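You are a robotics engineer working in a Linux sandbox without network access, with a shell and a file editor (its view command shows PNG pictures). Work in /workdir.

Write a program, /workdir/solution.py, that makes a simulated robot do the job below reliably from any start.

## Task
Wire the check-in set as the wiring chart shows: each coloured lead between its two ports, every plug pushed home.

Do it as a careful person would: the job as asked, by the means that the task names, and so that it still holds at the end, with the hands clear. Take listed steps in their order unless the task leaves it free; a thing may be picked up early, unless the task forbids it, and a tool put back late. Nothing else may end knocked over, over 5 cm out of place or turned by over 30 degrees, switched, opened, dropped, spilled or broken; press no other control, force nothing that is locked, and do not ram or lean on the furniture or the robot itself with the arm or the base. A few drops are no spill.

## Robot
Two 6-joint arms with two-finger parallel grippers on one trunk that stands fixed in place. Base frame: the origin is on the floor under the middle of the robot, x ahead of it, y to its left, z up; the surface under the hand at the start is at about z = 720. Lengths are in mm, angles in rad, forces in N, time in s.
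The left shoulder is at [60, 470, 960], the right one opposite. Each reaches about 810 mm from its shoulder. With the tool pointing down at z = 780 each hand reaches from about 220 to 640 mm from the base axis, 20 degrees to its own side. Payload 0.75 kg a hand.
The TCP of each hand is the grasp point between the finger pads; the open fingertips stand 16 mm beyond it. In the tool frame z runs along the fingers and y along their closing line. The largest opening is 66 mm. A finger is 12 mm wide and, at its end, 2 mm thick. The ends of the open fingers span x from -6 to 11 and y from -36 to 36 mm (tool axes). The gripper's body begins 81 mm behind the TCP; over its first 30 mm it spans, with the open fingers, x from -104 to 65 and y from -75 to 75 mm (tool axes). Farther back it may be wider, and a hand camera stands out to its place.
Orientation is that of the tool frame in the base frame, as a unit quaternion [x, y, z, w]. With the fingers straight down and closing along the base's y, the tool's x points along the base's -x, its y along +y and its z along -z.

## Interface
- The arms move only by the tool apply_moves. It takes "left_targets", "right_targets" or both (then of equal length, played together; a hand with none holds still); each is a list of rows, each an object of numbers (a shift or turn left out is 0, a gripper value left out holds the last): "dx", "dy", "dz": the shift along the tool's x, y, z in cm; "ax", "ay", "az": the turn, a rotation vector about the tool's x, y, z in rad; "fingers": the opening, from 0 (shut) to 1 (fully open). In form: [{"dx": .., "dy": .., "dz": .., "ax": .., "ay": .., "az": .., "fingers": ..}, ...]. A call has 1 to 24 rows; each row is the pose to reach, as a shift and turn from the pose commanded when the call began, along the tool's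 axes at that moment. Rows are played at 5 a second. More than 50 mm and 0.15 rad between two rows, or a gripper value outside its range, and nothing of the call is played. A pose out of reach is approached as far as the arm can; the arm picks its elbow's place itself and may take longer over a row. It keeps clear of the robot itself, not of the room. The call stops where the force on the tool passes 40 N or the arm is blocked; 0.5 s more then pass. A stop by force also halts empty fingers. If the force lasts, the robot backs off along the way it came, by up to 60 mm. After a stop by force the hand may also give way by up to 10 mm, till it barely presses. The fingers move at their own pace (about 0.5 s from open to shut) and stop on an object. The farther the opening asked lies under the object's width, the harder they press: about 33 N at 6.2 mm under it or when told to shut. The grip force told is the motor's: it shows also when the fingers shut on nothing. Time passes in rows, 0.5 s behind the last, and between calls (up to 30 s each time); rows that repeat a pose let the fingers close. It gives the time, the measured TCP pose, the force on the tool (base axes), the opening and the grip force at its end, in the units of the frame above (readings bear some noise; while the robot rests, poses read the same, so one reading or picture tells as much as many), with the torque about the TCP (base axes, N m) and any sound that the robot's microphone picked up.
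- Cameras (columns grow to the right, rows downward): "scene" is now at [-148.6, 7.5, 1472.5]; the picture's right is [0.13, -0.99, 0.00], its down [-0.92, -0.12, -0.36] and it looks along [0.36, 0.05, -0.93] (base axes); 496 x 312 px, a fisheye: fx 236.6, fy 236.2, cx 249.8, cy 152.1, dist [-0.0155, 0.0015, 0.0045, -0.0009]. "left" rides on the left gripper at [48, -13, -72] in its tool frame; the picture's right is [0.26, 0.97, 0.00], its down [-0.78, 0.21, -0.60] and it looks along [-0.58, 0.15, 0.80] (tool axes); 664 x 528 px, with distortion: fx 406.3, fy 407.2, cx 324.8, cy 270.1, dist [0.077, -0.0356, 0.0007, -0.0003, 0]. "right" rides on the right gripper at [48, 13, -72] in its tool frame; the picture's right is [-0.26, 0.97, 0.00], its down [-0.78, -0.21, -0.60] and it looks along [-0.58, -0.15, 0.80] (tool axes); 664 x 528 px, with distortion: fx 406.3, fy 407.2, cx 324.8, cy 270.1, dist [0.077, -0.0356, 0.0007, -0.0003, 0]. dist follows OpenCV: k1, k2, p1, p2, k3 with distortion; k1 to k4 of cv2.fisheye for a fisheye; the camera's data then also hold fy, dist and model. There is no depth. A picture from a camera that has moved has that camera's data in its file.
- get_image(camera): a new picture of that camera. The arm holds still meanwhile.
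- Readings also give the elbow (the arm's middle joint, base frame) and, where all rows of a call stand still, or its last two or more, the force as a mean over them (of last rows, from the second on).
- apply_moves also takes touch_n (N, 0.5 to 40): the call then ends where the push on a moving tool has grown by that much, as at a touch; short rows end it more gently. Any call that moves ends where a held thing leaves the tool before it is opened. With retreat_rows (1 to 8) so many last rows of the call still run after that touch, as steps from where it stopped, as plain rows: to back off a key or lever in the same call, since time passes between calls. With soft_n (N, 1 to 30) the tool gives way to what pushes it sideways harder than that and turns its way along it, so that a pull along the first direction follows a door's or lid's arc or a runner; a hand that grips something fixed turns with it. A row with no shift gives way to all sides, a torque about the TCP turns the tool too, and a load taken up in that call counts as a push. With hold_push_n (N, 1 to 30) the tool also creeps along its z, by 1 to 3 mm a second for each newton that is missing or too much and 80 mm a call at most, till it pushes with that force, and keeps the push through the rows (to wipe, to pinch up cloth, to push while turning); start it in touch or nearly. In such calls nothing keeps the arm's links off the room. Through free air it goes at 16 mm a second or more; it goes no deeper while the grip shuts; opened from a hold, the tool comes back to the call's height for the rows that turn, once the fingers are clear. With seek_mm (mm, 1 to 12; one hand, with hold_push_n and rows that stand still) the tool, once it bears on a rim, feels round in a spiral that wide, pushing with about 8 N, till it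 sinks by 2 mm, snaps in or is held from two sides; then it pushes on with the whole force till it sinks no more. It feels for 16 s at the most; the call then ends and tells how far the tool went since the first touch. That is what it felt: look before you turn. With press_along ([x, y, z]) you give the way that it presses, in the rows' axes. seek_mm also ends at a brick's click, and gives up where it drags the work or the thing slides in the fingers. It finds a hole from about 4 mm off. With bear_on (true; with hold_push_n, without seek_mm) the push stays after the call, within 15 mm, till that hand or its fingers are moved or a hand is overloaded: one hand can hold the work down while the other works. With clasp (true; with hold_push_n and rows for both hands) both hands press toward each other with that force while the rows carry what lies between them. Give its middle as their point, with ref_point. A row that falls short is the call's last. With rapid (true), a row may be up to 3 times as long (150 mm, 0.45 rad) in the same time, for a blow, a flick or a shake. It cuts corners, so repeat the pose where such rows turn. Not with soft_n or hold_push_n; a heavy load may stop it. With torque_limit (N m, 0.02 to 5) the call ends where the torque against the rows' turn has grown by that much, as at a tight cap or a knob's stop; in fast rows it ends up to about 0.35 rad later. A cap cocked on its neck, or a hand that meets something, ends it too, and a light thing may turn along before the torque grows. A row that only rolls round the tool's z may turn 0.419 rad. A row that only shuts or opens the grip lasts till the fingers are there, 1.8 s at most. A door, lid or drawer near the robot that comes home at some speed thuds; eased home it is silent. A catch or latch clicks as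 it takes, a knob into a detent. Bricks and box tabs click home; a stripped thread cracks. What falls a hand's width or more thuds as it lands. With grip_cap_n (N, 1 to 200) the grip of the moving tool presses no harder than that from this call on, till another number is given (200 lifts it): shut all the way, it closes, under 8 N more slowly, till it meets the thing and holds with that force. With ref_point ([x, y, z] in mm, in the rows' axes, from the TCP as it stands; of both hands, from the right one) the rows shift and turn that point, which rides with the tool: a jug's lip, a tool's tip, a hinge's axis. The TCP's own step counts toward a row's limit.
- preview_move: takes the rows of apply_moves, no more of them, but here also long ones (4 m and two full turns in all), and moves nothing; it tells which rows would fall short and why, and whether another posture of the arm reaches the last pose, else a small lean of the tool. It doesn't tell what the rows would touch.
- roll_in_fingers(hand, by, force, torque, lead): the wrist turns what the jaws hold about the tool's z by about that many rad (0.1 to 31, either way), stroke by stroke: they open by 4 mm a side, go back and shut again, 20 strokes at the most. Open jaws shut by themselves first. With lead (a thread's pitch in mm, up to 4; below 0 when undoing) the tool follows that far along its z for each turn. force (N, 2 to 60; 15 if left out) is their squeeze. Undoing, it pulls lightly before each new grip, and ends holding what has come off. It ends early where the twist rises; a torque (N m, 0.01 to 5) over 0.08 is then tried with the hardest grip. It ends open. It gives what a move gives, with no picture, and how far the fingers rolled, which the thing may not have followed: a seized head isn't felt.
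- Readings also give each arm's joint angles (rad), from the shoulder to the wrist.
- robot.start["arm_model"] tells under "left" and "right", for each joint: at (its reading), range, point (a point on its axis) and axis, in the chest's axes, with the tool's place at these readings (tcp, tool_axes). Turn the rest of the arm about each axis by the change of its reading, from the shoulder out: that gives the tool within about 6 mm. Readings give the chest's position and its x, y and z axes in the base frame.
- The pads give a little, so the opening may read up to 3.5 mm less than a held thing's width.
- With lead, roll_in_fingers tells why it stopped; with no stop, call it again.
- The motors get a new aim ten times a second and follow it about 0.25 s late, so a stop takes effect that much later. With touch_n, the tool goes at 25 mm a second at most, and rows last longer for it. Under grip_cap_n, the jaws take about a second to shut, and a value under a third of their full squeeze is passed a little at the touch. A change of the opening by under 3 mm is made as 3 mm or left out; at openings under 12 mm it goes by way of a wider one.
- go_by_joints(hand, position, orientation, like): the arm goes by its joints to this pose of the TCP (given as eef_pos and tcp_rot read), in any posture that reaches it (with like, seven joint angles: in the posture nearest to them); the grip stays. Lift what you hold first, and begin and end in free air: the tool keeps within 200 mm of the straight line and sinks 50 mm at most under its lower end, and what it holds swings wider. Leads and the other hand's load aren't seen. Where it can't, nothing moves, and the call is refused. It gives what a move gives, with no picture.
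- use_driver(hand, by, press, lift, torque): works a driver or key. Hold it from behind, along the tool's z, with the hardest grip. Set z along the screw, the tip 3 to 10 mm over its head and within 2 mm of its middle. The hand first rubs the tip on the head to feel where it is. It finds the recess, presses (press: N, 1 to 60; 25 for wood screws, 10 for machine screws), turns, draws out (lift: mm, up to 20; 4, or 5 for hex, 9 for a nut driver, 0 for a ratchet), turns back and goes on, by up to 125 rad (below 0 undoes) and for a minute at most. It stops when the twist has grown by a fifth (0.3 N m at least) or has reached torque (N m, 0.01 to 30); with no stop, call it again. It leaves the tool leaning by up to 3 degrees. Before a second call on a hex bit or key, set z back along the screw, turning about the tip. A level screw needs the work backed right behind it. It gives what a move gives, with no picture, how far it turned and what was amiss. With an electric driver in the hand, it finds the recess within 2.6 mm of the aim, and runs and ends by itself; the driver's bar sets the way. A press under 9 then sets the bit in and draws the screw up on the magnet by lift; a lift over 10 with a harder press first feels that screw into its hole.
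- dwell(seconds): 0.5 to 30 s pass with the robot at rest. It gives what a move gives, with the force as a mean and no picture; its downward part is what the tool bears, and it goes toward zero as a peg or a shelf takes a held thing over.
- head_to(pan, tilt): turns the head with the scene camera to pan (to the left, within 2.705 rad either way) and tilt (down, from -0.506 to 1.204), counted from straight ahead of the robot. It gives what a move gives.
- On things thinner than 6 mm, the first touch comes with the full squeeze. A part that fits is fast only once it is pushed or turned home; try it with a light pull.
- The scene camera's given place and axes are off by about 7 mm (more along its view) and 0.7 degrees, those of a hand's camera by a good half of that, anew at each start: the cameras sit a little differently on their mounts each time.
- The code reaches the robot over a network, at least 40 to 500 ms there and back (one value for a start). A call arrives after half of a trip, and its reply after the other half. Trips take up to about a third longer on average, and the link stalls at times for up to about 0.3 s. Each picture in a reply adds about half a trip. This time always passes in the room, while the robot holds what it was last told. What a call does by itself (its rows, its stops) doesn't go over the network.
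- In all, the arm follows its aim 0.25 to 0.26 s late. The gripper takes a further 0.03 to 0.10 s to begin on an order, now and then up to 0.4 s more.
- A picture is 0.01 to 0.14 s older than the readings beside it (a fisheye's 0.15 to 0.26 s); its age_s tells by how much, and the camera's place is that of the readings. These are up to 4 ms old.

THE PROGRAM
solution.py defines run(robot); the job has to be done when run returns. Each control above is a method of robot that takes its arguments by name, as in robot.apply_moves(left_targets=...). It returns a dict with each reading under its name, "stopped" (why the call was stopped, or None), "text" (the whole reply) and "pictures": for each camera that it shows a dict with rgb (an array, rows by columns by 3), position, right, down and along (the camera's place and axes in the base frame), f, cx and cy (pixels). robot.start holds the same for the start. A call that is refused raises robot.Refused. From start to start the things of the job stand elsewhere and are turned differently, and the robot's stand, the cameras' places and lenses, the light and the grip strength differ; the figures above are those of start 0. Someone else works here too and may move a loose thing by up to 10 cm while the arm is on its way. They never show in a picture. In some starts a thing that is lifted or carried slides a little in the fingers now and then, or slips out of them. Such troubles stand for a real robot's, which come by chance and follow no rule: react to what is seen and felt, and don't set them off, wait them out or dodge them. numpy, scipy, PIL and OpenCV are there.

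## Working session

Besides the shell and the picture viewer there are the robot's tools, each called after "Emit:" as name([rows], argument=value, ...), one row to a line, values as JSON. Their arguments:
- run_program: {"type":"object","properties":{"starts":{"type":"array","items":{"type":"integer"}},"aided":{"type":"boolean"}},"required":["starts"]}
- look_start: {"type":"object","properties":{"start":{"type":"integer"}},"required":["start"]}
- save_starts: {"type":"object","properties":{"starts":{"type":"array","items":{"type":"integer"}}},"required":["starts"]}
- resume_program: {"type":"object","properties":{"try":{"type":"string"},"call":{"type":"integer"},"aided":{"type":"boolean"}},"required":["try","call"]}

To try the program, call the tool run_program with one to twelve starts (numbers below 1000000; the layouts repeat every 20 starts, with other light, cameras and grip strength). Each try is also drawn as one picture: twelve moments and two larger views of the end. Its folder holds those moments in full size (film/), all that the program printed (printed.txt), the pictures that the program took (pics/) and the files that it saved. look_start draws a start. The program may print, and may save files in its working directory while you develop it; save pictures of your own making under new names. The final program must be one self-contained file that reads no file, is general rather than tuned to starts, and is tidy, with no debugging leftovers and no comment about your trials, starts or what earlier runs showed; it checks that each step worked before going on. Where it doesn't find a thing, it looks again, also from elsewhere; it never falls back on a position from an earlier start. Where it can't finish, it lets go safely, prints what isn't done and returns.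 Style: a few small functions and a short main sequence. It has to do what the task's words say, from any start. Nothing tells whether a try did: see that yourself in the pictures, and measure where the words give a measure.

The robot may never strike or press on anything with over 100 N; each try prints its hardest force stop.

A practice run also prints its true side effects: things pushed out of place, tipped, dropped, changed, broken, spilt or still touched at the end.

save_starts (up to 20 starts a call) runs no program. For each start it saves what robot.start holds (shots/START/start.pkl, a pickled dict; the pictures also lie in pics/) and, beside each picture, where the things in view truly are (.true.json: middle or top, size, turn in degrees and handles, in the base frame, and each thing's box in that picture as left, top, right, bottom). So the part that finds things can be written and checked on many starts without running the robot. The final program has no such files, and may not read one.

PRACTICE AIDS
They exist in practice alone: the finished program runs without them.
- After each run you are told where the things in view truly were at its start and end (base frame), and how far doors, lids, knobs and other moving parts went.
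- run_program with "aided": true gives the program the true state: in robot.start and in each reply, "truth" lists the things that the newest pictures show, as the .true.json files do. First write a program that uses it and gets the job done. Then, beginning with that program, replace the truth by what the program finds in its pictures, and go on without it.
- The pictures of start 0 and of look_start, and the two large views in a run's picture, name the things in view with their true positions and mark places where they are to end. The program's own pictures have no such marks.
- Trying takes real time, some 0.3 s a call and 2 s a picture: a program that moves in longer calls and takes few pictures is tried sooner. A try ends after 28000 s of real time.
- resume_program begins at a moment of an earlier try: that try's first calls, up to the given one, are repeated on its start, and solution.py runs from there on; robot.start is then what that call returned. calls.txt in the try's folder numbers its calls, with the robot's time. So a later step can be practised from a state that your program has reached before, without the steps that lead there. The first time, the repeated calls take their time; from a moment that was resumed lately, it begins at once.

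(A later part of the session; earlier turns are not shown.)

View /workdir/tmp/a.png

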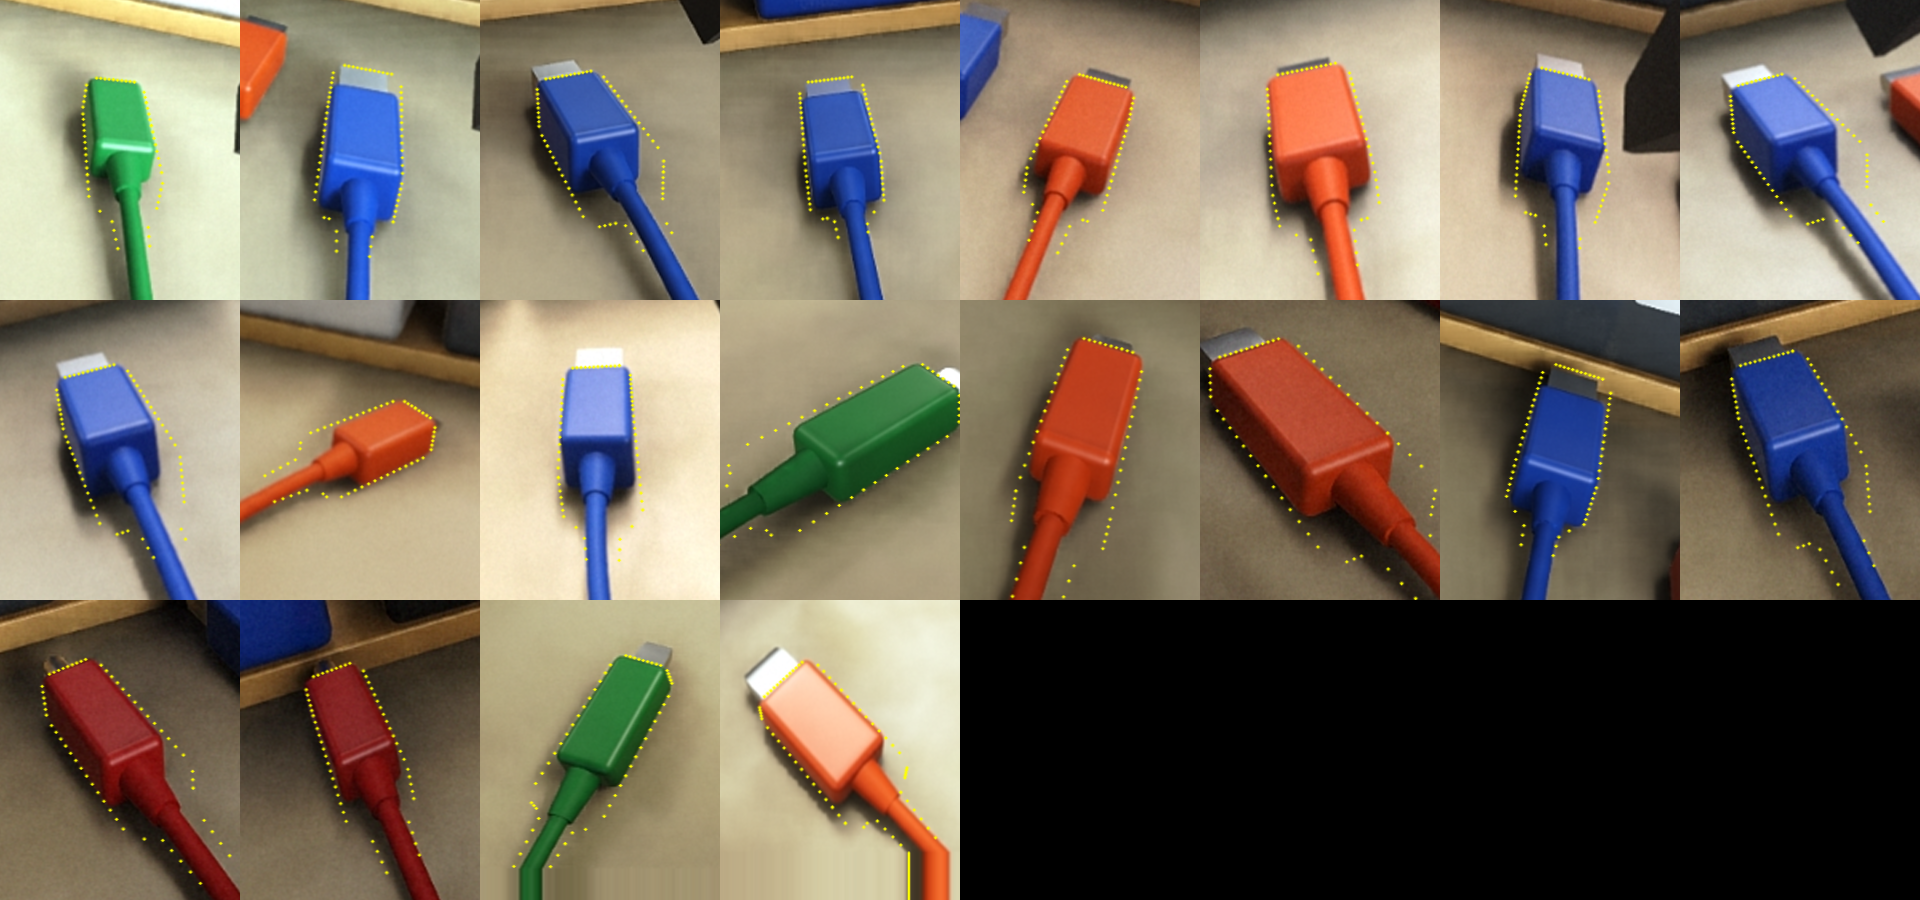

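```bash
cd /workdir && ls -la . src dev runs tmp 2>/dev/null | head -100 && for f in src/*.py; do echo "=== $f"; cat $f; done
```

```text
.:
total 40
drwxr-xr-x  9 agent agent 4096 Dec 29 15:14 .
drwxr-xr-x 22 root  root  4096 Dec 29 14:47 ..
drwxr-xr-x  2 agent agent 4096 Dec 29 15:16 dev
drwxr-xr-x  2 agent agent 4096 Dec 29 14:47 pics
drwxr-xr-x 11 agent agent 4096 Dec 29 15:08 runs
drwxr-xr-x 22 agent agent 4096 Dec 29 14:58 shots
-rw-r--r--  1 agent agent 2663 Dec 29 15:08 solution.py
drwxr-xr-x  2 agent agent 4096 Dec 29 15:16 src
drwxr-xr-x  3 agent agent 4096 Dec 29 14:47 start0
drwxr-xr-x  2 agent agent 4096 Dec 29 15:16 tmp

dev:
total 100
drwxr-xr-x 2 agent agent 4096 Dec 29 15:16 .
drwxr-xr-x 9 agent agent 4096 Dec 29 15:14 ..
-rw-r--r-- 1 agent agent 3940 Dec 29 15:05 ba0.py
-rw-r--r-- 1 agent agent 1359 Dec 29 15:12 ba1.py
-rw-r--r-- 1 agent agent 1959 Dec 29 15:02 base0.py
-rw-r--r-- 1 agent agent  563 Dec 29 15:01 crop.py
-rw-r--r-- 1 agent agent 1593 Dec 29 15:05 det0.py
-rw-r--r-- 1 agent agent 1456 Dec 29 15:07 fing.py
-rw-r--r-- 1 agent agent 3689 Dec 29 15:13 fing2.py
-rw-r--r-- 1 agent agent  575 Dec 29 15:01 geo.py
-rw-r--r-- 1 agent agent 1207 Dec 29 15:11 hys.py
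-rw-r--r-- 1 agent agent 2229 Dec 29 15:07 kin0.py
-rw-r--r-- 1 agent agent 1079 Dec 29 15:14 lib.py
-rw-r--r-- 1 agent agent  522 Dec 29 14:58 mont.py
-rw-r--r-- 1 agent agent  555 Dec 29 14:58 mont2.py
-rw-r--r-- 1 agent agent  449 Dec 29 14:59 mont3.py
-rw-r--r-- 1 agent agent 1347 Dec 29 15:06 rect.py
-rw-r--r-- 1 agent agent  599 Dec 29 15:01 show.py
-rw-r--r-- 1 agent agent  572 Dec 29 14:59 t1.py
-rw-r--r-- 1 agent agent 1034 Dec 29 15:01 t2.py
-rw-r--r-- 1 agent agent  629 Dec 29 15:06 t3.py
-rw-r--r-- 1 agent agent  919 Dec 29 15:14 t4.py
-rw-r--r-- 1 agent agent 1658 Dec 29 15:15 t5.py
-rw-r--r-- 1 agent agent 1012 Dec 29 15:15 t6.py
-rw-r--r-- 1 agent agent 2102 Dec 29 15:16 t7.py

runs:
total 44
drwxr-xr-x 11 agent agent 4096 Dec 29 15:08 .
drwxr-xr-x  9 agent agent 4096 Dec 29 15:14 ..
drwxr-xr-x  3 agent agent 4096 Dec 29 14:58 002_start1
drwxr-xr-x  4 agent agent 4096 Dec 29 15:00 003_start0
drwxr-xr-x  4 agent agent 4096 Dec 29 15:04 004_start0
drwxr-xr-x  4 agent agent 4096 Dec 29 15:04 004_start1
drwxr-xr-x  4 agent agent 4096 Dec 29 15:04 004_start14
drwxr-xr-x  4 agent agent 4096 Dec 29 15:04 004_start6
drwxr-xr-x  4 agent agent 4096 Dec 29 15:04 004_start7
drwxr-xr-x  4 agent agent 4096 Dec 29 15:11 005_start0
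drwxr-xr-x  4 agent agent 4096 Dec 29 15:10 005_start1

src:
total 40
drwxr-xr-x 2 agent agent 4096 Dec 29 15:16 .
drwxr-xr-x 9 agent agent 4096 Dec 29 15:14 ..
-rw-r--r-- 1 agent agent 1135 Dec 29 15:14 a_head.py
-rw-r--r-- 1 agent agent 1270 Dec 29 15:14 b_geom.py
-rw-r--r-- 1 agent agent 5267 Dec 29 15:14 c_view.py
-rw-r--r-- 1 agent agent 3134 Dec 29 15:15 d_models.py
-rw-r--r-- 1 agent agent 6637 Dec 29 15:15 e_arm.py
-rw-r--r-- 1 agent agent 2453 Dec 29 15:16 f_plug.py

tmp:
total 121304
drwxr-xr-x 2 agent agent     4096 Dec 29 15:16 .
drwxr-xr-x 9 agent agent     4096 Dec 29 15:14 ..
-rw-r--r-- 1 agent agent  1793354 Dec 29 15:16 a.png
-rw-r--r-- 1 agent agent  2668732 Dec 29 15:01 b.png
-rw-r--r-- 1 agent agent    83107 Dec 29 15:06 ba0.pkl
-rw-r--r-- 1 agent agent  6781755 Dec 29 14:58 m0.png
-rw-r--r-- 1 agent agent  7019827 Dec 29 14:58 m1.png
-rw-r--r-- 1 agent agent  6841132 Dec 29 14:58 m2.png
-rw-r--r-- 1 agent agent  6896706 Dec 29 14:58 m3.png
-rw-r--r-- 1 agent agent  7159630 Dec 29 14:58 m4.png
-rw-r--r-- 1 agent agent 80333314 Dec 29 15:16 plugs.pkl
-rw-r--r-- 1 agent agent  4613519 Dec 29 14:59 sc.png
=== src/a_head.py
"""Wire the check-in set: plug each coloured lead into the two ports that the chart gives it.

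All poses are 4x4 matrices in the frame of the set: x runs into the boxes from their port
faces, y to the left from the computer's middle port, z up from the table. Lengths are in mm.
"""
from collections import namedtuple

import cv2
import numpy as np
from scipy.ndimage import map_coordinates
from scipy.spatial.transform import Rotation

Kind = namedtuple("Kind", "width height length nose_width nose_height nose_length")
KINDS = {
    "usb-c": Kind(14, 11, 34, 8.4, 2.6, 8),
    "usb-a": Kind(17, 11, 34, 12, 4.5, 12),
    "lan": Kind(16, 15, 34, 11.7, 8, 14),
    "dc": Kind(13, 12, 34, 5.5, 5.5, 12),
}
Port = namedtuple("Port", "y kind")
PORTS = {
    "PRINTER": Port(285.0, "usb-c"),
    "KEY WRITER": Port(175.5, "usb-c"),
    "USB 1": Port(90.6, "usb-a"),
    "USB 2": Port(45.3, "usb-a"),
    "LAN 1": Port(0.0, "lan"),
    "LAN 2": Port(-45.3, "lan"),
    "DC IN": Port(-90.6, "dc"),
    "DOOR LOCKS": Port(-187.5, "lan"),
    "POWER": Port(-300.0, "dc"),
}
PORT_Z = 38.0
BEZEL = (25.85, 21.9)
HOLE_PLAY = 1.0
TABLE_Z = 720.0

=== src/b_geom.py

# ---------------------------------------------------------------- geometry

def pose(shift=(0, 0, 0), turn=(0, 0, 0)):
    matrix = np.eye(4)
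    matrix[:3, :3] = cv2.Rodrigues(np.array(turn, float))[0]
    matrix[:3, 3] = shift
    return matrix


def inverse(matrix):
    return np.linalg.inv(matrix)


def vector(matrix):
    """Shift and rotation vector of a pose."""
    return np.r_[matrix[:3, 3], Rotation.from_matrix(matrix[:3, :3]).as_rotvec()]


def nudged(matrix, step):
    """A pose moved by a shift and a rotation vector along its own axes."""
    return matrix @ pose(step[:3], step[3:6])


def apply(matrix, points):
    return np.asarray(points, float) @ matrix[:3, :3].T + matrix[:3, 3]


def unit(vectors):
    return vectors / (np.linalg.norm(vectors, axis=-1, keepdims=True) + 1e-12)


def jacobian(function, x):
    base = function(x)
    return base, np.array([(function(x + 1e-4 * e) - base) / 1e-4 for e in np.eye(len(x))]).T


def stroke(a, b, count, margin=0.12):
    """Edge samples along a line, each a point and a second one just ahead of it."""
    a, b = np.array(a, float), np.array(b, float)
    points = a + np.linspace(margin, 1 - margin, count)[:, None] * (b - a)
    return np.stack([points, points + 0.2 * unit(b - a)], axis=1)

=== src/c_view.py

# ---------------------------------------------------------------- pictures

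class View:
    """One picture of a hand camera. Points are in the camera's frame."""

    def __init__(self, picture):
        self.rgb = picture["rgb"].astype(np.float32)
        self.lens = np.array([[picture["f"], 0, picture["cx"]], [0, picture["fy"], picture["cy"]], [0, 0, 1]])
        self.dist = np.array(picture["dist"], float)
        self.clear = np.zeros(self.rgb.shape[:2], np.uint8)
        self.clear[4:-4, 4:-4] = 1

    def project(self, points):
        k1, k2, p1, p2 = self.dist[:4]
        depth = np.maximum(points[..., 2], 1.0)
        x, y = points[..., 0] / depth, points[..., 1] / depth
        r2 = np.minimum(x * x + y * y, 1.6)
        gain = 1 + k1 * r2 + k2 * r2 * r2
        u = x * gain + 2 * p1 * x * y + p2 * (r2 + 2 * x * x)
        v = y * gain + 2 * p2 * x * y + p1 * (r2 + 2 * y * y)
        return np.stack([u, v], axis=-1) * np.diag(self.lens)[:2] + self.lens[:2, 2]

    def rays(self, pixels):
        flat = cv2.undistortPoints(np.array(pixels, float).reshape(-1, 1, 2), self.lens, self.dist)[:, 0]
        return np.c_[flat, np.ones(len(flat))]

    def hide(self, points, margin, mask=None):
        """Mark what lies behind the convex body with these corners."""
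        mask = self.clear if mask is None else mask
        hull = cv2.convexHull(np.clip(self.project(points), -5000, 5000).round().astype(np.int32))
        cv2.fillConvexPoly(mask, hull, 0)
        cv2.polylines(mask, [hull], True, 0, 2 * margin)

    def normals(self, edges):
        """Where edge samples lie in the picture, and the direction to their right."""
        pixels = self.project(edges)
        along = unit(pixels[:, 1] - pixels[:, 0])
        return pixels[:, 0], np.c_[-along[:, 1], along[:, 0]]


def sample(image, pixels, order=1):
    return map_coordinates(image, [pixels[..., 1], pixels[..., 0]], order=order)


def rises(field, pixels, normals, reach):
    """The steepest rise of the field along each normal: how far off it is, and how steep."""
    steps = np.arange(-reach - 1, reach + 1.01, 0.5)
    values = sample(field, pixels[:, None] + steps[:, None] * normals[:, None])
    slope = values[:, 3:] - values[:, :-3]
    middle = (steps[3:] + steps[:-3]) / 2
    peak = (slope * (1 - 0.3 * (middle / reach) ** 2))[:, 1:-1].argmax(axis=1) + 1
    before, top, after = (slope[np.arange(len(peak)), peak + k] for k in (-1, 0, 1))
    offset = np.clip(0.25 * (before - after) / np.minimum(before - 2 * top + after, -1e-6), -0.5, 0.5)
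    return middle[peak] + offset, np.where((top >= before) & (top >= after), top / 1.5, 0)


Fit = namedtuple("Fit", "step spread seen matched")


def fit_edges(view, field, place, edges, prior, reaches, floor, start=None, clear=None):
    """Find the step for which the edges, put in the camera's frame by place(step), lie on rises
    of the field. edges(matrix) gives their samples; the field is higher to their right."""
    clear = view.clear if clear is None else clear
    size = len(prior)
    weight = np.diag(np.r_[np.zeros(size), 8.0])
    weight[:size, :size] = inverse(prior)
    x = np.r_[np.zeros(size) if start is None else start, 0.0]
    for reach in reaches:
        samples = edges(place(x[:size]))
        pixels, normals = view.normals(apply(place(x[:size]), samples))
        offsets, steep = rises(field, pixels, normals, reach)
        found = pixels + offsets[:, None] * normals
        seen = sample(clear, pixels, 0) > 0
        usable = seen & (sample(clear, found, 0) > 0) & (steep > floor)

        def misses(y):
            gaps = view.project(apply(place(y[:size]), samples[:, 0])) - found
            return (gaps * normals).sum(axis=1) - y[size]  # the last unknown: bright areas bloom

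        for scale in (reach / 2, reach / 4, reach / 6):
            miss, slopes = jacobian(misses, x)
            trust = usable / (1 + (miss / max(scale, 0.4)) ** 2) / max(scale, 0.6) ** 2
            information = (slopes.T * trust) @ slopes + weight
            x = x - np.linalg.solve(information, slopes.T @ (trust * miss) + weight @ x)
    return Fit(x[:size], inverse(information)[:size, :size], seen, usable & (abs(misses(x)) < 1.2))


def best_shift(view, field, edges, reach, cap, clear=None):
    """The shift in pixels that lays the most edge samples on rises of the field."""
    clear = view.clear if clear is None else clear
    pixels, normals = view.normals(edges)
    smooth = cv2.GaussianBlur(field, (0, 0), 1.2)
    slope_v, slope_u = (g * clear for g in np.gradient(smooth))
    grid = np.stack(np.meshgrid(*[np.arange(-reach, reach + 1, 1.5)] * 2), axis=-1).reshape(-1, 2)
    at = pixels + grid[:, None]
    rise = sample(slope_u, at, 0) * normals[:, 0] + sample(slope_v, at, 0) * normals[:, 1]
    score = np.clip(rise / cap, -0.5, 1).sum(axis=1) * (1 - 0.15 * (grid ** 2).sum(axis=1) / reach ** 2)
    return grid[score.argmax()]


def step_for_shift(view, place, points, shift, prior):
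    """The likeliest step that moves these points by so many pixels."""
    slopes = jacobian(lambda x: view.project(apply(place(x), points)).mean(axis=0), np.zeros(len(prior)))[1]
    return prior @ slopes.T @ np.linalg.solve(slopes @ prior @ slopes.T + 0.1 * np.eye(2), shift)

=== src/d_models.py

# ---------------------------------------------------------------- the fingers and the ports

FINGER = np.array([[-4.1, 0, -9], [-0.6, 0, 16], [10, 0, 16], [14.7, 11.5, -9]])  # outline, tool frame


def finger_points(points, opening, side):
    return (points + [0, opening / 2, 0]) * [1, side, 1]


def finger_edges(opening):
    outlines = finger_points(FINGER, opening, 1), finger_points(FINGER, opening, -1)[::-1]
    return np.concatenate([stroke(line[k + 1], line[k], count) for line in outlines
                           for k, count in enumerate((14, 8, 14))])


def hide_fingers(view, mount, opening):
    """Mask the fingers out of a view; mount is the camera's pose on the tool."""
    body = np.array([[-0.6, 0, 16], [10, 0, 16], [-12, 0, -48], [22, 0, -48], [22, 32, -48], [-12, 60, -48]])
    for side in (1, -1):
        view.hide(apply(inverse(mount), finger_points(body, opening, side)), 4)


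def frame_edges(y, width, height, bright_inside):
    corners = [(0, y + a * width / 2, PORT_Z + b * height / 2) for a, b in ((1, 1), (-1, 1), (-1, -1), (1, -1))]
    corners = corners if bright_inside else corners[::-1]
    return np.concatenate([stroke(a, b, int(2 + np.linalg.norm(np.subtract(a, b)) / 4), 0.2)
                           for a, b in zip(corners, corners[1:] + corners[:1])])


def port_edges(name):
    port = PORTS[name]
    kind = KINDS[port.kind]
    if port.kind == "dc":
        angle = np.linspace(0, 2 * np.pi, 12, endpoint=False)[:, None] + [0, 0.02]
        radius = (kind.nose_width + HOLE_PLAY) / 2
        hole = np.stack([0 * angle, port.y + radius * np.sin(angle), PORT_Z + radius * np.cos(angle)], axis=-1)
    else:
        hole = frame_edges(port.y, kind.nose_width + HOLE_PLAY, kind.nose_height + HOLE_PLAY, False)
    if name == "KEY WRITER":
        return hole
    return np.concatenate([hole, frame_edges(port.y, *BEZEL, True)])


SET_EDGES = np.concatenate([port_edges(name) for name in PORTS])


def find_bezels(view):
    """Corners of the white four-sided plates with a dark hole in their middle."""
    white = cv2.GaussianBlur(view.rgb.min(axis=2), (0, 0), 0.7)
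    plates = []
    for level in range(50, 240, 15):
        outlines, links = cv2.findContours((white > level).astype(np.uint8), cv2.RETR_CCOMP, cv2.CHAIN_APPROX_NONE)
        for hole, link in zip(outlines, links[0] if outlines else []):
            rim = outlines[link[3]]
            area = cv2.contourArea(rim) if link[3] >= 0 and len(hole) > 8 else 0
            if area < 300 or not 0.02 < cv2.contourArea(hole) / area < 0.3:
                continue
            hull = cv2.convexHull(rim)
            corners = cv2.approxPolyDP(hull, 0.04 * cv2.arcLength(hull, True), True)[:, 0]
            middle = hole[:, 0].mean(axis=0)
            if (len(corners) == 4 and area > 0.93 * cv2.contourArea(hull) and cv2.contourArea(corners) > 0.85 * area
                    and np.linalg.norm(middle - corners.mean(axis=0)) < 0.1 * area ** 0.5
                    and all(np.linalg.norm(middle - other.mean(axis=0)) > 6 for other in plates)):
                plates.append(corners.astype(float))
    return plates

=== src/e_arm.py

# ---------------------------------------------------------------- the arms

class Chain:
    """The joints of one arm, in the base frame, as its readings tell them."""

    def __init__(self, start, side):
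        model = start["arm_model"][side]
        self.used = [k for k, (low, high) in enumerate(model["range"]) if high > low]
        self.zero, self.axes, self.points, self.limits = (
            np.array(model[key], float)[self.used] for key in ("at", "axis", "point", "range"))
        self.chest = pose(start["chest position"], Rotation.from_matrix(np.array(start["chest axes"]).T).as_rotvec())
        self.tool = pose(model["tcp"], Rotation.from_matrix(np.array(model["tool_axes"]).T).as_rotvec())

    def forward(self, angles):
        matrix = self.chest
        for axis, point, turn in zip(self.axes, self.points, angles - self.zero):
            joint = pose(turn=unit(axis) * turn)
            joint[:3, 3] = point - joint[:3, :3] @ point
            matrix = matrix @ joint
        return matrix @ self.tool

    def solve(self, target, angles):
        scale = np.r_[1, 1, 1, 200, 200, 200]
        for _ in range(30):
            miss, slopes = jacobian(lambda a: vector(inverse(target) @ self.forward(a)) * scale, angles)
            if np.linalg.norm(miss) < 0.01:
                break
            step = np.linalg.solve(slopes.T @ slopes + np.eye(6), slopes.T @ miss)
            angles = angles - step / max(1, abs(step).max() / 0.3)
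        return angles


def camera_pose(picture):
    axes = np.array([picture["right"], picture["down"], picture["along"]]).T
    return pose(picture["position"], Rotation.from_matrix(axes).as_rotvec())


class Tracker:
    """Where an arm's tool truly is in the set's frame. A Kalman filter, fed by pictures of the
    ports, holds the set's place (x, y, turn), six joint offsets and six local leftovers."""

    LOCAL = np.r_[[1.5] * 3, [0.005] * 3]

    def __init__(self, chain, mount):
        self.chain, self.mount = chain, mount
        self.state = np.r_[500.0, -70.0, np.zeros(13)]
        self.spread = np.diag(np.r_[60, 70, 0.04, 0.015, 0.008, 0.008, 0.04, 0.04, 0.04, self.LOCAL] ** 2)
        self.last = None

    def base(self, state):
        return pose((state[0], state[1], TABLE_Z), (0, 0, state[2]))

    def tool(self, angles, state=None):
        state = self.state if state is None else state
        return nudged(inverse(self.base(state)) @ self.chain.forward(angles + state[3:9]), state[9:])

    def angles_for(self, tool, angles):
        target = self.base(self.state) @ tool @ inverse(pose(self.state[9:12], self.state[12:]))
        return self.chain.solve(target, angles + self.state[3:9]) - self.state[3:9]

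    def expect(self, angles):
        """The camera's expected pose, its slopes by the state, and its spread."""
        if self.last is not None:
            keep = np.r_[np.ones(9), np.full(6, 0.96 * np.exp(-np.linalg.norm(angles - self.last) / 0.5))]
            self.state = self.state * keep
            self.spread = self.spread * np.outer(keep, keep) + np.diag(
                np.r_[np.full(9, 1e-8), (1 - keep[9:] ** 2) * self.LOCAL ** 2])
        self.last = angles
        camera = self.tool(angles) @ self.mount
        slopes = jacobian(lambda s: vector(inverse(camera) @ self.tool(angles, s) @ self.mount), self.state)[1]
        return camera, slopes, slopes @ self.spread @ slopes.T

    def update(self, view, angles):
        """Correct the state by the ports in view; tells how many edge samples agreed."""
        camera, slopes, prior = self.expect(angles)
        near = apply(inverse(camera), SET_EDGES[:, 0])
        edges = SET_EDGES[(near[:, 2] > 40) & (near[:, 2] < 420) & (sample(view.clear, view.project(near), 0) > 0)]
        if len(edges) < 10:
            return 0
        field = view.rgb.min(axis=2)

        def place(step):
            return inverse(nudged(camera, step))

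        sway = jacobian(lambda x: view.project(apply(place(x), edges[:, 0])).mean(axis=0), np.zeros(6))[1]
        reach = np.clip(3.5 * np.trace(sway @ prior @ sway.T) ** 0.5, 9, 36)
        shift = best_shift(view, field, apply(inverse(camera), edges), reach, 12)
        start = step_for_shift(view, place, edges[:, 0], shift, prior)
        fit = fit_edges(view, field, place, lambda _: edges, prior, (6, 4, 2), 6, start)
        if fit.matched.sum() < max(10, 0.45 * fit.seen.sum()):
            return 0
        gain = self.spread @ slopes.T @ inverse(prior)
        self.state = self.state + gain @ fit.step
        self.spread = self.spread - gain @ (prior - fit.spread) @ gain.T
        return fit.matched.sum()

    def acquire(self, view, angles):
        """Find the set anew: try each plate in view as each port, and keep the best reading."""
        camera, slopes, prior = self.expect(angles)
        field = view.rgb.min(axis=2)

        def place(step):
            return inverse(nudged(camera, step))

        tries = []
        for corners in find_bezels(view):
            for port in PORTS.values():
                plate = np.array([(0, port.y + a * BEZEL[0] / 2, PORT_Z + b * BEZEL[1] / 2)
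                                  for a in (1, -1) for b in (1, -1)])
                expected = view.project(apply(inverse(camera), plate))
                order = (unit(expected - expected.mean(axis=0)) @ unit(corners - corners.mean(axis=0)).T).argmax(axis=1)
                step = np.zeros(6)
                for _ in range(5):
                    miss, rate = jacobian(lambda x: (view.project(apply(place(x), plate)) - corners[order]).ravel(), step)
                    step = prior @ rate.T @ np.linalg.solve(rate @ prior @ rate.T + np.eye(8), rate @ step - miss)
                if step @ np.linalg.solve(prior, step) < 25:
                    fit = fit_edges(view, field, place, lambda _: SET_EDGES, prior, (8, 8, 6, 4, 2), 6, step)
                    tries.append((2 * fit.matched.sum() - fit.seen.sum(), fit.step))
        tries.sort(key=lambda entry: -entry[0])
        if not tries or tries[0][0] < 50:
            return False
        score, step = tries[0]
        if any(other > 0.8 * score for other, moved in tries if np.linalg.norm(moved[:3] - step[:3]) > 25):
            return False
        goal, origin = nudged(camera, step), self.state
        for _ in range(4):
            miss, rate = jacobian(lambda s: vector(inverse(goal) @ self.tool(angles, s) @ self.mount), self.state)
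            self.state = origin + self.spread @ rate.T @ np.linalg.solve(
                rate @ self.spread @ rate.T, rate @ (self.state - origin) - miss)
        return self.update(view, angles) > 0

=== src/f_plug.py

# ---------------------------------------------------------------- the plugs
# A plug's frame lies in the middle of its body's front face, with x along the nose.

ROUNDING = 1.8
BOOT = (3.9, 2.8, 14.0)  # radius at the body, radius at the cord, length
TINTS = {"green": (-0.7, 1, -0.3), "orange": (1, -0.9, -0.3), "blue": (-0.7, -0.3, 1), "red": (1, -1.1, 0)}


def box_corners(low, high):
    return np.array([(x, y, z) for x in (low[0], high[0]) for y in (low[1], high[1]) for z in (low[2], high[2])])


def body_corners(kind, inset=0.0):
    half = np.array([0, kind.width, kind.height]) / 2
    return box_corners(-half - (kind.length, 0, 0) + inset, half - inset)


def boot_points(kind, extra=0.0):
    angle = np.linspace(0, 2 * np.pi, 10, endpoint=False)
    return np.array([(-kind.length - back, radius * np.cos(a), radius * np.sin(a))
                     for back, radius in ((0, BOOT[0]), (BOOT[2] + extra, BOOT[1])) for a in angle])


def outline(kind, in_camera):
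    """Edge samples round the plug's body and along its boot, as the camera sees them."""
    corners = apply(in_camera, body_corners(kind, ROUNDING))
    flat = (corners[:, :2] / corners[:, 2:]).astype(np.float32)
    ring = corners[cv2.convexHull(flat, returnPoints=False)[:, 0]]
    strokes = []
    for a, b in zip(ring, np.roll(ring, -1, axis=0)):
        out = -ROUNDING * unit(np.cross(a, b))
        strokes.append(stroke(a + out, b + out, int(np.clip(np.linalg.norm(np.cross(b - a, unit(a))), 5, 14)), 0.05))
    body = np.concatenate(strokes)
    boot = apply(in_camera, boot_points(kind, 6) * [1, 1.3, 1.3])
    shade = cv2.convexHull((boot[:, :2] / boot[:, 2:]).astype(np.float32))
    strokes = [body[[cv2.pointPolygonTest(shade, tuple(p[:2] / p[2]), False) < 0 for p in body[:, 0]]]]
    root, end = apply(in_camera, [(-kind.length, 0, 0), (-kind.length - BOOT[2], 0, 0)])
    across = unit(np.cross(root, end))
    sides = np.concatenate([stroke(root - BOOT[0] * across, end - BOOT[1] * across, 6),
                            stroke(end + BOOT[1] * across, root + BOOT[0] * across, 6)])
    full = apply(in_camera, body_corners(kind))
    shade = cv2.convexHull((full[:, :2] / full[:, 2:]).astype(np.float32))
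    strokes.append(sides[[cv2.pointPolygonTest(shade, tuple(p[:2] / p[2]), False) < 0 for p in sides[:, 0]]])
    return apply(inverse(in_camera), np.concatenate(strokes))


def tint(view, colour):
    return view.rgb @ np.float32(TINTS[colour])
```

```bash
cd /workdir && for f in dev/lib.py dev/t5.py dev/t7.py dev/base0.py dev/show.py dev/crop.py solution.py; do echo "=== $f"; cat $f; done
```

```text
=== dev/lib.py
import glob, pickle, os
_here=os.path.dirname(os.path.abspath(__file__))
for _f in sorted(glob.glob(_here+'/../src/*.py')): exec(compile(open(_f).read(),_f,'exec'))
np.set_printoptions(suppress=True,precision=2,linewidth=170)
def load(run):
    L=pickle.load(open(f'runs/{run}/log.pkl','rb'))
    for l in L: l['p']=l['r']['pictures'][l['side']]
    return L
def picpose(p):
    T=np.eye(4); T[:3,:3]=Rotation.from_matrix(np.array([p['right'],p['down'],p['along']]).T).as_matrix(); T[:3,3]=p['position']; return T
def readpose(la,side): return pose(la[side+'_eef_pos'],Rotation.from_quat(la[side+'_tcp_rot']).as_rotvec())
def dots(im,px,col=(255,0,0),sc=1):
    for u in px.reshape(-1,2):
        if abs(u).max()<3000: cv2.circle(im,tuple(np.int32(((u+.5)*sc-.5)*8)),int(8*max(1,sc/2.5)),col,-1,cv2.LINE_AA,3)
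def sheet(ims,cols,name='tmp/a.png',flip=True):
    ims=[np.ascontiguousarray(i[::-1,::-1]) if flip else i for i in ims]
    while len(ims)%cols: ims.append(ims[0]*0)
    cv2.imwrite(name,np.vstack([np.hstack(ims[i:i+cols]) for i in range(0,len(ims),cols)])[...,::-1])
=== dev/t5.py
import sys; sys.path.insert(0,'dev')
from lib import *
import time
def setup(st,side,L):
    ch=Chain(st,side); given=inverse(ch.forward(ch.zero))@camera_pose(st['pictures'][side])
    l=[l for l in L if l['side']==side and l['last'][side+'_width']>60]; l=([x for x in l if x['tag']=='fing']+l)[0]
    v=View(l['p']); field=v.rgb.max(2); E=finger_edges(l['last'][side+'_width']); place=lambda x: inverse(nudged(given,x)); prior=np.diag(np.r_[4,4,7,[.004]*3]**2)
    sh=best_shift(v,field,apply(place(np.zeros(6)),E),45,6)
    f=fit_edges(v,field,place,lambda m:E,prior,(25,16,8,4,2),4,step_for_shift(v,place,E[:,0],sh,prior))
    return ch,given,Tracker(ch,nudged(given,f.step))
def replay(run,side,verbose=False):
    L=load(run); st=pickle.load(open(f'shots/{run.split("start")[1]}/start.pkl','rb'))
    ch,given,tr=setup(st,side,L); ok=False; out=[]
    LL=[l for l in L if l['side']==side]
    if run[:3]=='004': LL=LL[3:]+LL[:3]
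    for l in LL:
        t0=time.time()
        v=View(l['p']); hide_fingers(v,tr.mount,l['last'][side+'_width'])
        q=ch.solve(camera_pose(l['p'])@inverse(given),np.array(l['last'][side+'_joint angles'])[ch.used])
        T0=tr.tool(q)
        if not ok: n=ok=tr.acquire(v,q)
        else: n=tr.update(v,q)
        T=tr.tool(q); d=vector(T@inverse(T0))
        if verbose: print(side[0],l['tag'],n,(T[:3,3]-T0[:3,3]).round(1),np.degrees(d[3:]).round(1),round(time.time()-t0,2))
        if ok: out.append((l,v,T@tr.mount,n,q,T))
    if verbose: print(tr.state*np.r_[1,1,[57.3]*7,1,1,1,[57.3]*3])
    return out
if __name__=='__main__':
  for run in sys.argv[1:]:
    for side in ('left','right'): replay(run,side,True)
=== dev/t7.py
import sys; sys.path.insert(0,'dev')
import lib
from t5 import *
KW={14:'usb-c',17:'usb-a',16:'lan',13:'dc'}
ims=[]; rec=[]
for run in ['004_start0','004_start1','004_start6','004_start7','004_start14']:
  O=replay(run,'left')+replay(run,'right')
  truth=[t for t in O[0][0]['r']['truth'] if 'plug' in t['name']]
  TT={}
  for o in O:
    for t in o[0]['r']['truth']:
      if 'plug' in t['name']: TT[tuple(t['centre'])]=t
  bx,by={'004_start0':(524,-58),'004_start1':(528,-98),'004_start6':(531,-100),'004_start7':(475,-53),'004_start14':(472,-52)}[run]
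  for t in TT.values():
    kind=KINDS[KW[int(t['size'][0])]]; col=t['name'].split()[0]
    P0=pose(np.array(t['centre'])-[bx,by,720],(0,0,np.radians(t['yaw']+90)))@pose((t['size'][2]/2-kind.nose_length,0,0)); P0[2,3]=kind.height/2
    res=[]
    for l,v,cam,n,q,T in O:
        if n<40: continue
        c=inverse(cam)@P0; px=v.project(apply(c,body_corners(kind,-3)))
        if not (50<c[2,3]<230) or sample(v.clear,px,0).min()==0: continue
        prior=np.diag(np.r_[8,8,.2,.01,.01,.05]**2); place=lambda x: nudged(c,x); f=tint(v,col)
        E=outline(kind,c); sh=best_shift(v,f,apply(c,E),45,8)
        fit=fit_edges(v,f,place,lambda m:outline(kind,m),prior,(10,6,4,2),3,step_for_shift(v,place,E[:,0],sh,prior))
        if fit.matched.mean()<.2: continue
        P=nudged(P0,fit.step); res.append((v,cam,P,f)); 
        if len(ims)<32 and c[2,3]<175:
            m=inverse(cam)@P; u=v.project(m[:3,:3]@[-20,0,0]+m[:3,3]); im=cv2.resize(l['p']['rgb'],None,fx=1.6,fy=1.6,interpolation=cv2.INTER_CUBIC); px=v.project(apply(m,outline(kind,m)[:,0])); dots(im,px,(255,255,0),1.6)
            ims.append(cv2.getRectSubPix(im,(240,300),tuple(u*1.6)))
    if res:
        X=np.array([vector(P) for _,_,P,_ in res]); rec.append((run,t,res))
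        print(run,t['name'],t['size'],len(res),X.mean(0)[:2],X.std(0)[:2],np.degrees(X[:,5]).mean().round(1),t['yaw']+90,np.degrees(X[:,5]).std().round(1))
sheet(ims,8)
pickle.dump([(r,t,[(v.lens,v.dist,v.clear,cam,P,f.astype(np.float16)) for v,cam,P,f in res]) for r,t,res in rec],open('tmp/plugs.pkl','wb'))
=== dev/base0.py
import pickle
import numpy as np
from scipy.spatial.transform import Rotation as Rot

DOWN = np.diag([-1.0, 1.0, -1.0])
def tool_rot(yaw=0.0, pitch=0.0):
    return (Rot.from_euler('z', yaw, degrees=True) * Rot.from_euler('y', -pitch, degrees=True)).as_matrix() @ DOWN

LOG=[]; VERB=False
class Arm:
    def __init__(s, robot, side):
        s.robot, s.side = robot, side
        s.last = robot.start
        s.cp, s.cR = s.pos(), s.rot()
    def pos(s): return np.array(s.last[s.side+'_eef_pos'], float)
    def rot(s): return Rot.from_quat(s.last[s.side+'_tcp_rot']).as_matrix()
    def go(s, p, R=None, fingers=None, step=30, astep=0.12, hold=1, **kw):
        R = s.cR if R is None else R
        p = np.array(p, float)
        while True:
            d = s.cR.T @ (p - s.cp); a = Rot.from_matrix(s.cR.T @ R).as_rotvec()
            n = max(1, int(np.ceil(max(np.linalg.norm(d)/step, np.linalg.norm(a)/astep))))
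            m = min(n, 24-hold)
            rows = []
            for k in list(range(1, m+1))+[m]*hold:
                r = dict(zip(['dx','dy','dz','ax','ay','az'], map(float, np.r_[d*k/n/10, a*k/n])))
                if fingers is not None: r['fingers'] = fingers
                rows.append(r)
            s.last = s.robot.apply_moves(**{s.side+'_targets': rows}, **kw)
            s.cp = s.cp + s.cR @ d*m/n; s.cR = s.cR @ Rot.from_rotvec(a*m/n).as_matrix()
            if m == n or s.last['stopped']: break
        if VERB: print(s.side, 't', s.last['time_s'], 'cmd', s.cp.round(1), 'err', (s.pos()-s.cp).round(1), 'rot', np.degrees(Rot.from_matrix(s.rot()@s.cR.T).as_rotvec()).round(2), 'F', s.last[s.side+'_contact_force'], 'w', s.last[s.side+'_width'], s.last['stopped'], list(s.last.get('pictures',{})))
        return s.last
    def shot(s, tag=''):
        r = s.robot.get_image(camera=s.side)
        LOG.append(dict(tag=tag, side=s.side, r=r, last=s.last))
        return r
def save():
    pickle.dump(LOG, open('log.pkl','wb'))
=== dev/show.py
import sys, glob, cv2, numpy as np
# show.py out cols scale files...
out, cols, sc = sys.argv[1], int(sys.argv[2]), float(sys.argv[3])
ims=[]
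for f in sys.argv[4:]:
    im=cv2.imread(f)
    if 'left' in f.split('/')[-1] or 'right' in f.split('/')[-1]: im=im[::-1,::-1].copy()
    im=cv2.resize(im,(int(664*sc),int(528*sc)),interpolation=cv2.INTER_AREA if sc<1 else cv2.INTER_CUBIC)
    cv2.putText(im,f.split('/')[-1][:-4],(5,18),0,.55,(0,255,255),2)
    ims.append(im)
while len(ims)%cols: ims.append(ims[0]*0)
cv2.imwrite(out,np.vstack([np.hstack(ims[i:i+cols]) for i in range(0,len(ims),cols)]))
=== dev/crop.py
import sys, cv2, numpy as np
# crop.py out cols scale size file:u,v ...  (u,v in the flipped picture)
out, cols, sc, sz = sys.argv[1], int(sys.argv[2]), float(sys.argv[3]), int(sys.argv[4])
ims=[]
for a in sys.argv[5:]:
    f,c=a.split(':'); u,v=map(int,c.split(','))
    im=cv2.imread(f)[::-1,::-1]
    im=cv2.getRectSubPix(im.copy(),(sz,sz),(u+.5,v+.5))
    ims.append(cv2.resize(im,None,fx=sc,fy=sc,interpolation=cv2.INTER_CUBIC))
while len(ims)%cols: ims.append(ims[0]*0)
cv2.imwrite(out,np.vstack([np.hstack(ims[i:i+cols]) for i in range(0,len(ims),cols)]))
=== solution.py
import pickle
import numpy as np
from scipy.spatial.transform import Rotation as Rot

DOWN = np.diag([-1.0, 1.0, -1.0])
def tool_rot(yaw=0.0, pitch=0.0):
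    return (Rot.from_euler('z', yaw, degrees=True) * Rot.from_euler('y', -pitch, degrees=True)).as_matrix() @ DOWN

LOG=[]; VERB=False
class Arm:
    def __init__(s, robot, side):
        s.robot, s.side = robot, side
        s.last = robot.start
        s.cp, s.cR = s.pos(), s.rot()
    def pos(s): return np.array(s.last[s.side+'_eef_pos'], float)
    def rot(s): return Rot.from_quat(s.last[s.side+'_tcp_rot']).as_matrix()
    def go(s, p, R=None, fingers=None, step=30, astep=0.12, hold=1, **kw):
        R = s.cR if R is None else R
        p = np.array(p, float)
        while True:
            d = s.cR.T @ (p - s.cp); a = Rot.from_matrix(s.cR.T @ R).as_rotvec()
            n = max(1, int(np.ceil(max(np.linalg.norm(d)/step, np.linalg.norm(a)/astep))))
            m = min(n, 24-hold)
            rows = []
            for k in list(range(1, m+1))+[m]*hold:
                r = dict(zip(['dx','dy','dz','ax','ay','az'], map(float, np.r_[d*k/n/10, a*k/n])))
                if fingers is not None: r['fingers'] = fingers
                rows.append(r)
            s.last = s.robot.apply_moves(**{s.side+'_targets': rows}, **kw)
            s.cp = s.cp + s.cR @ d*m/n; s.cR = s.cR @ Rot.from_rotvec(a*m/n).as_matrix()
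            if m == n or s.last['stopped']: break
        if VERB: print(s.side, 't', s.last['time_s'], 'cmd', s.cp.round(1), 'err', (s.pos()-s.cp).round(1), 'rot', np.degrees(Rot.from_matrix(s.rot()@s.cR.T).as_rotvec()).round(2), 'F', s.last[s.side+'_contact_force'], 'w', s.last[s.side+'_width'], s.last['stopped'], list(s.last.get('pictures',{})))
        return s.last
    def shot(s, tag=''):
        r = s.robot.get_image(camera=s.side)
        LOG.append(dict(tag=tag, side=s.side, r=r, last=s.last))
        return r
def save():
    pickle.dump(LOG, open('log.pkl','wb'))
def run(robot):
    L, R = Arm(robot,'left'), Arm(robot,'right')
    R.go([350,-380,1000], tool_rot(0,0))
    T=[]
    for A,y,home in ((L,20,[350,300,1000]),(R,-200,[350,-380,1000])):
        p=np.array([420,y,790.]); Q=tool_rot(0,25)
        A.go(p+[-50,0,60],Q); A.go(p,Q,hold=2)
        for ax in range(6):
            for k in [1,2,3,4,3,2,1,0,-1,-2,-3,-4,-3,-2,-1,0]:
                e=np.eye(6)[ax]*k
                A.go(p+e[:3]*4,Rot.from_rotvec(e[3:]*.012).as_matrix()@Q,hold=0)
                T.append((A.side,ax,k,A.cp.copy(),A.cR.copy(),A.last))
                if ax<3 and k%2==0: A.shot(len(T)-1)
        A.go(home, tool_rot(0,0), fingers=1)
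    save(); pickle.dump(T,open('T.pkl','wb'))
```

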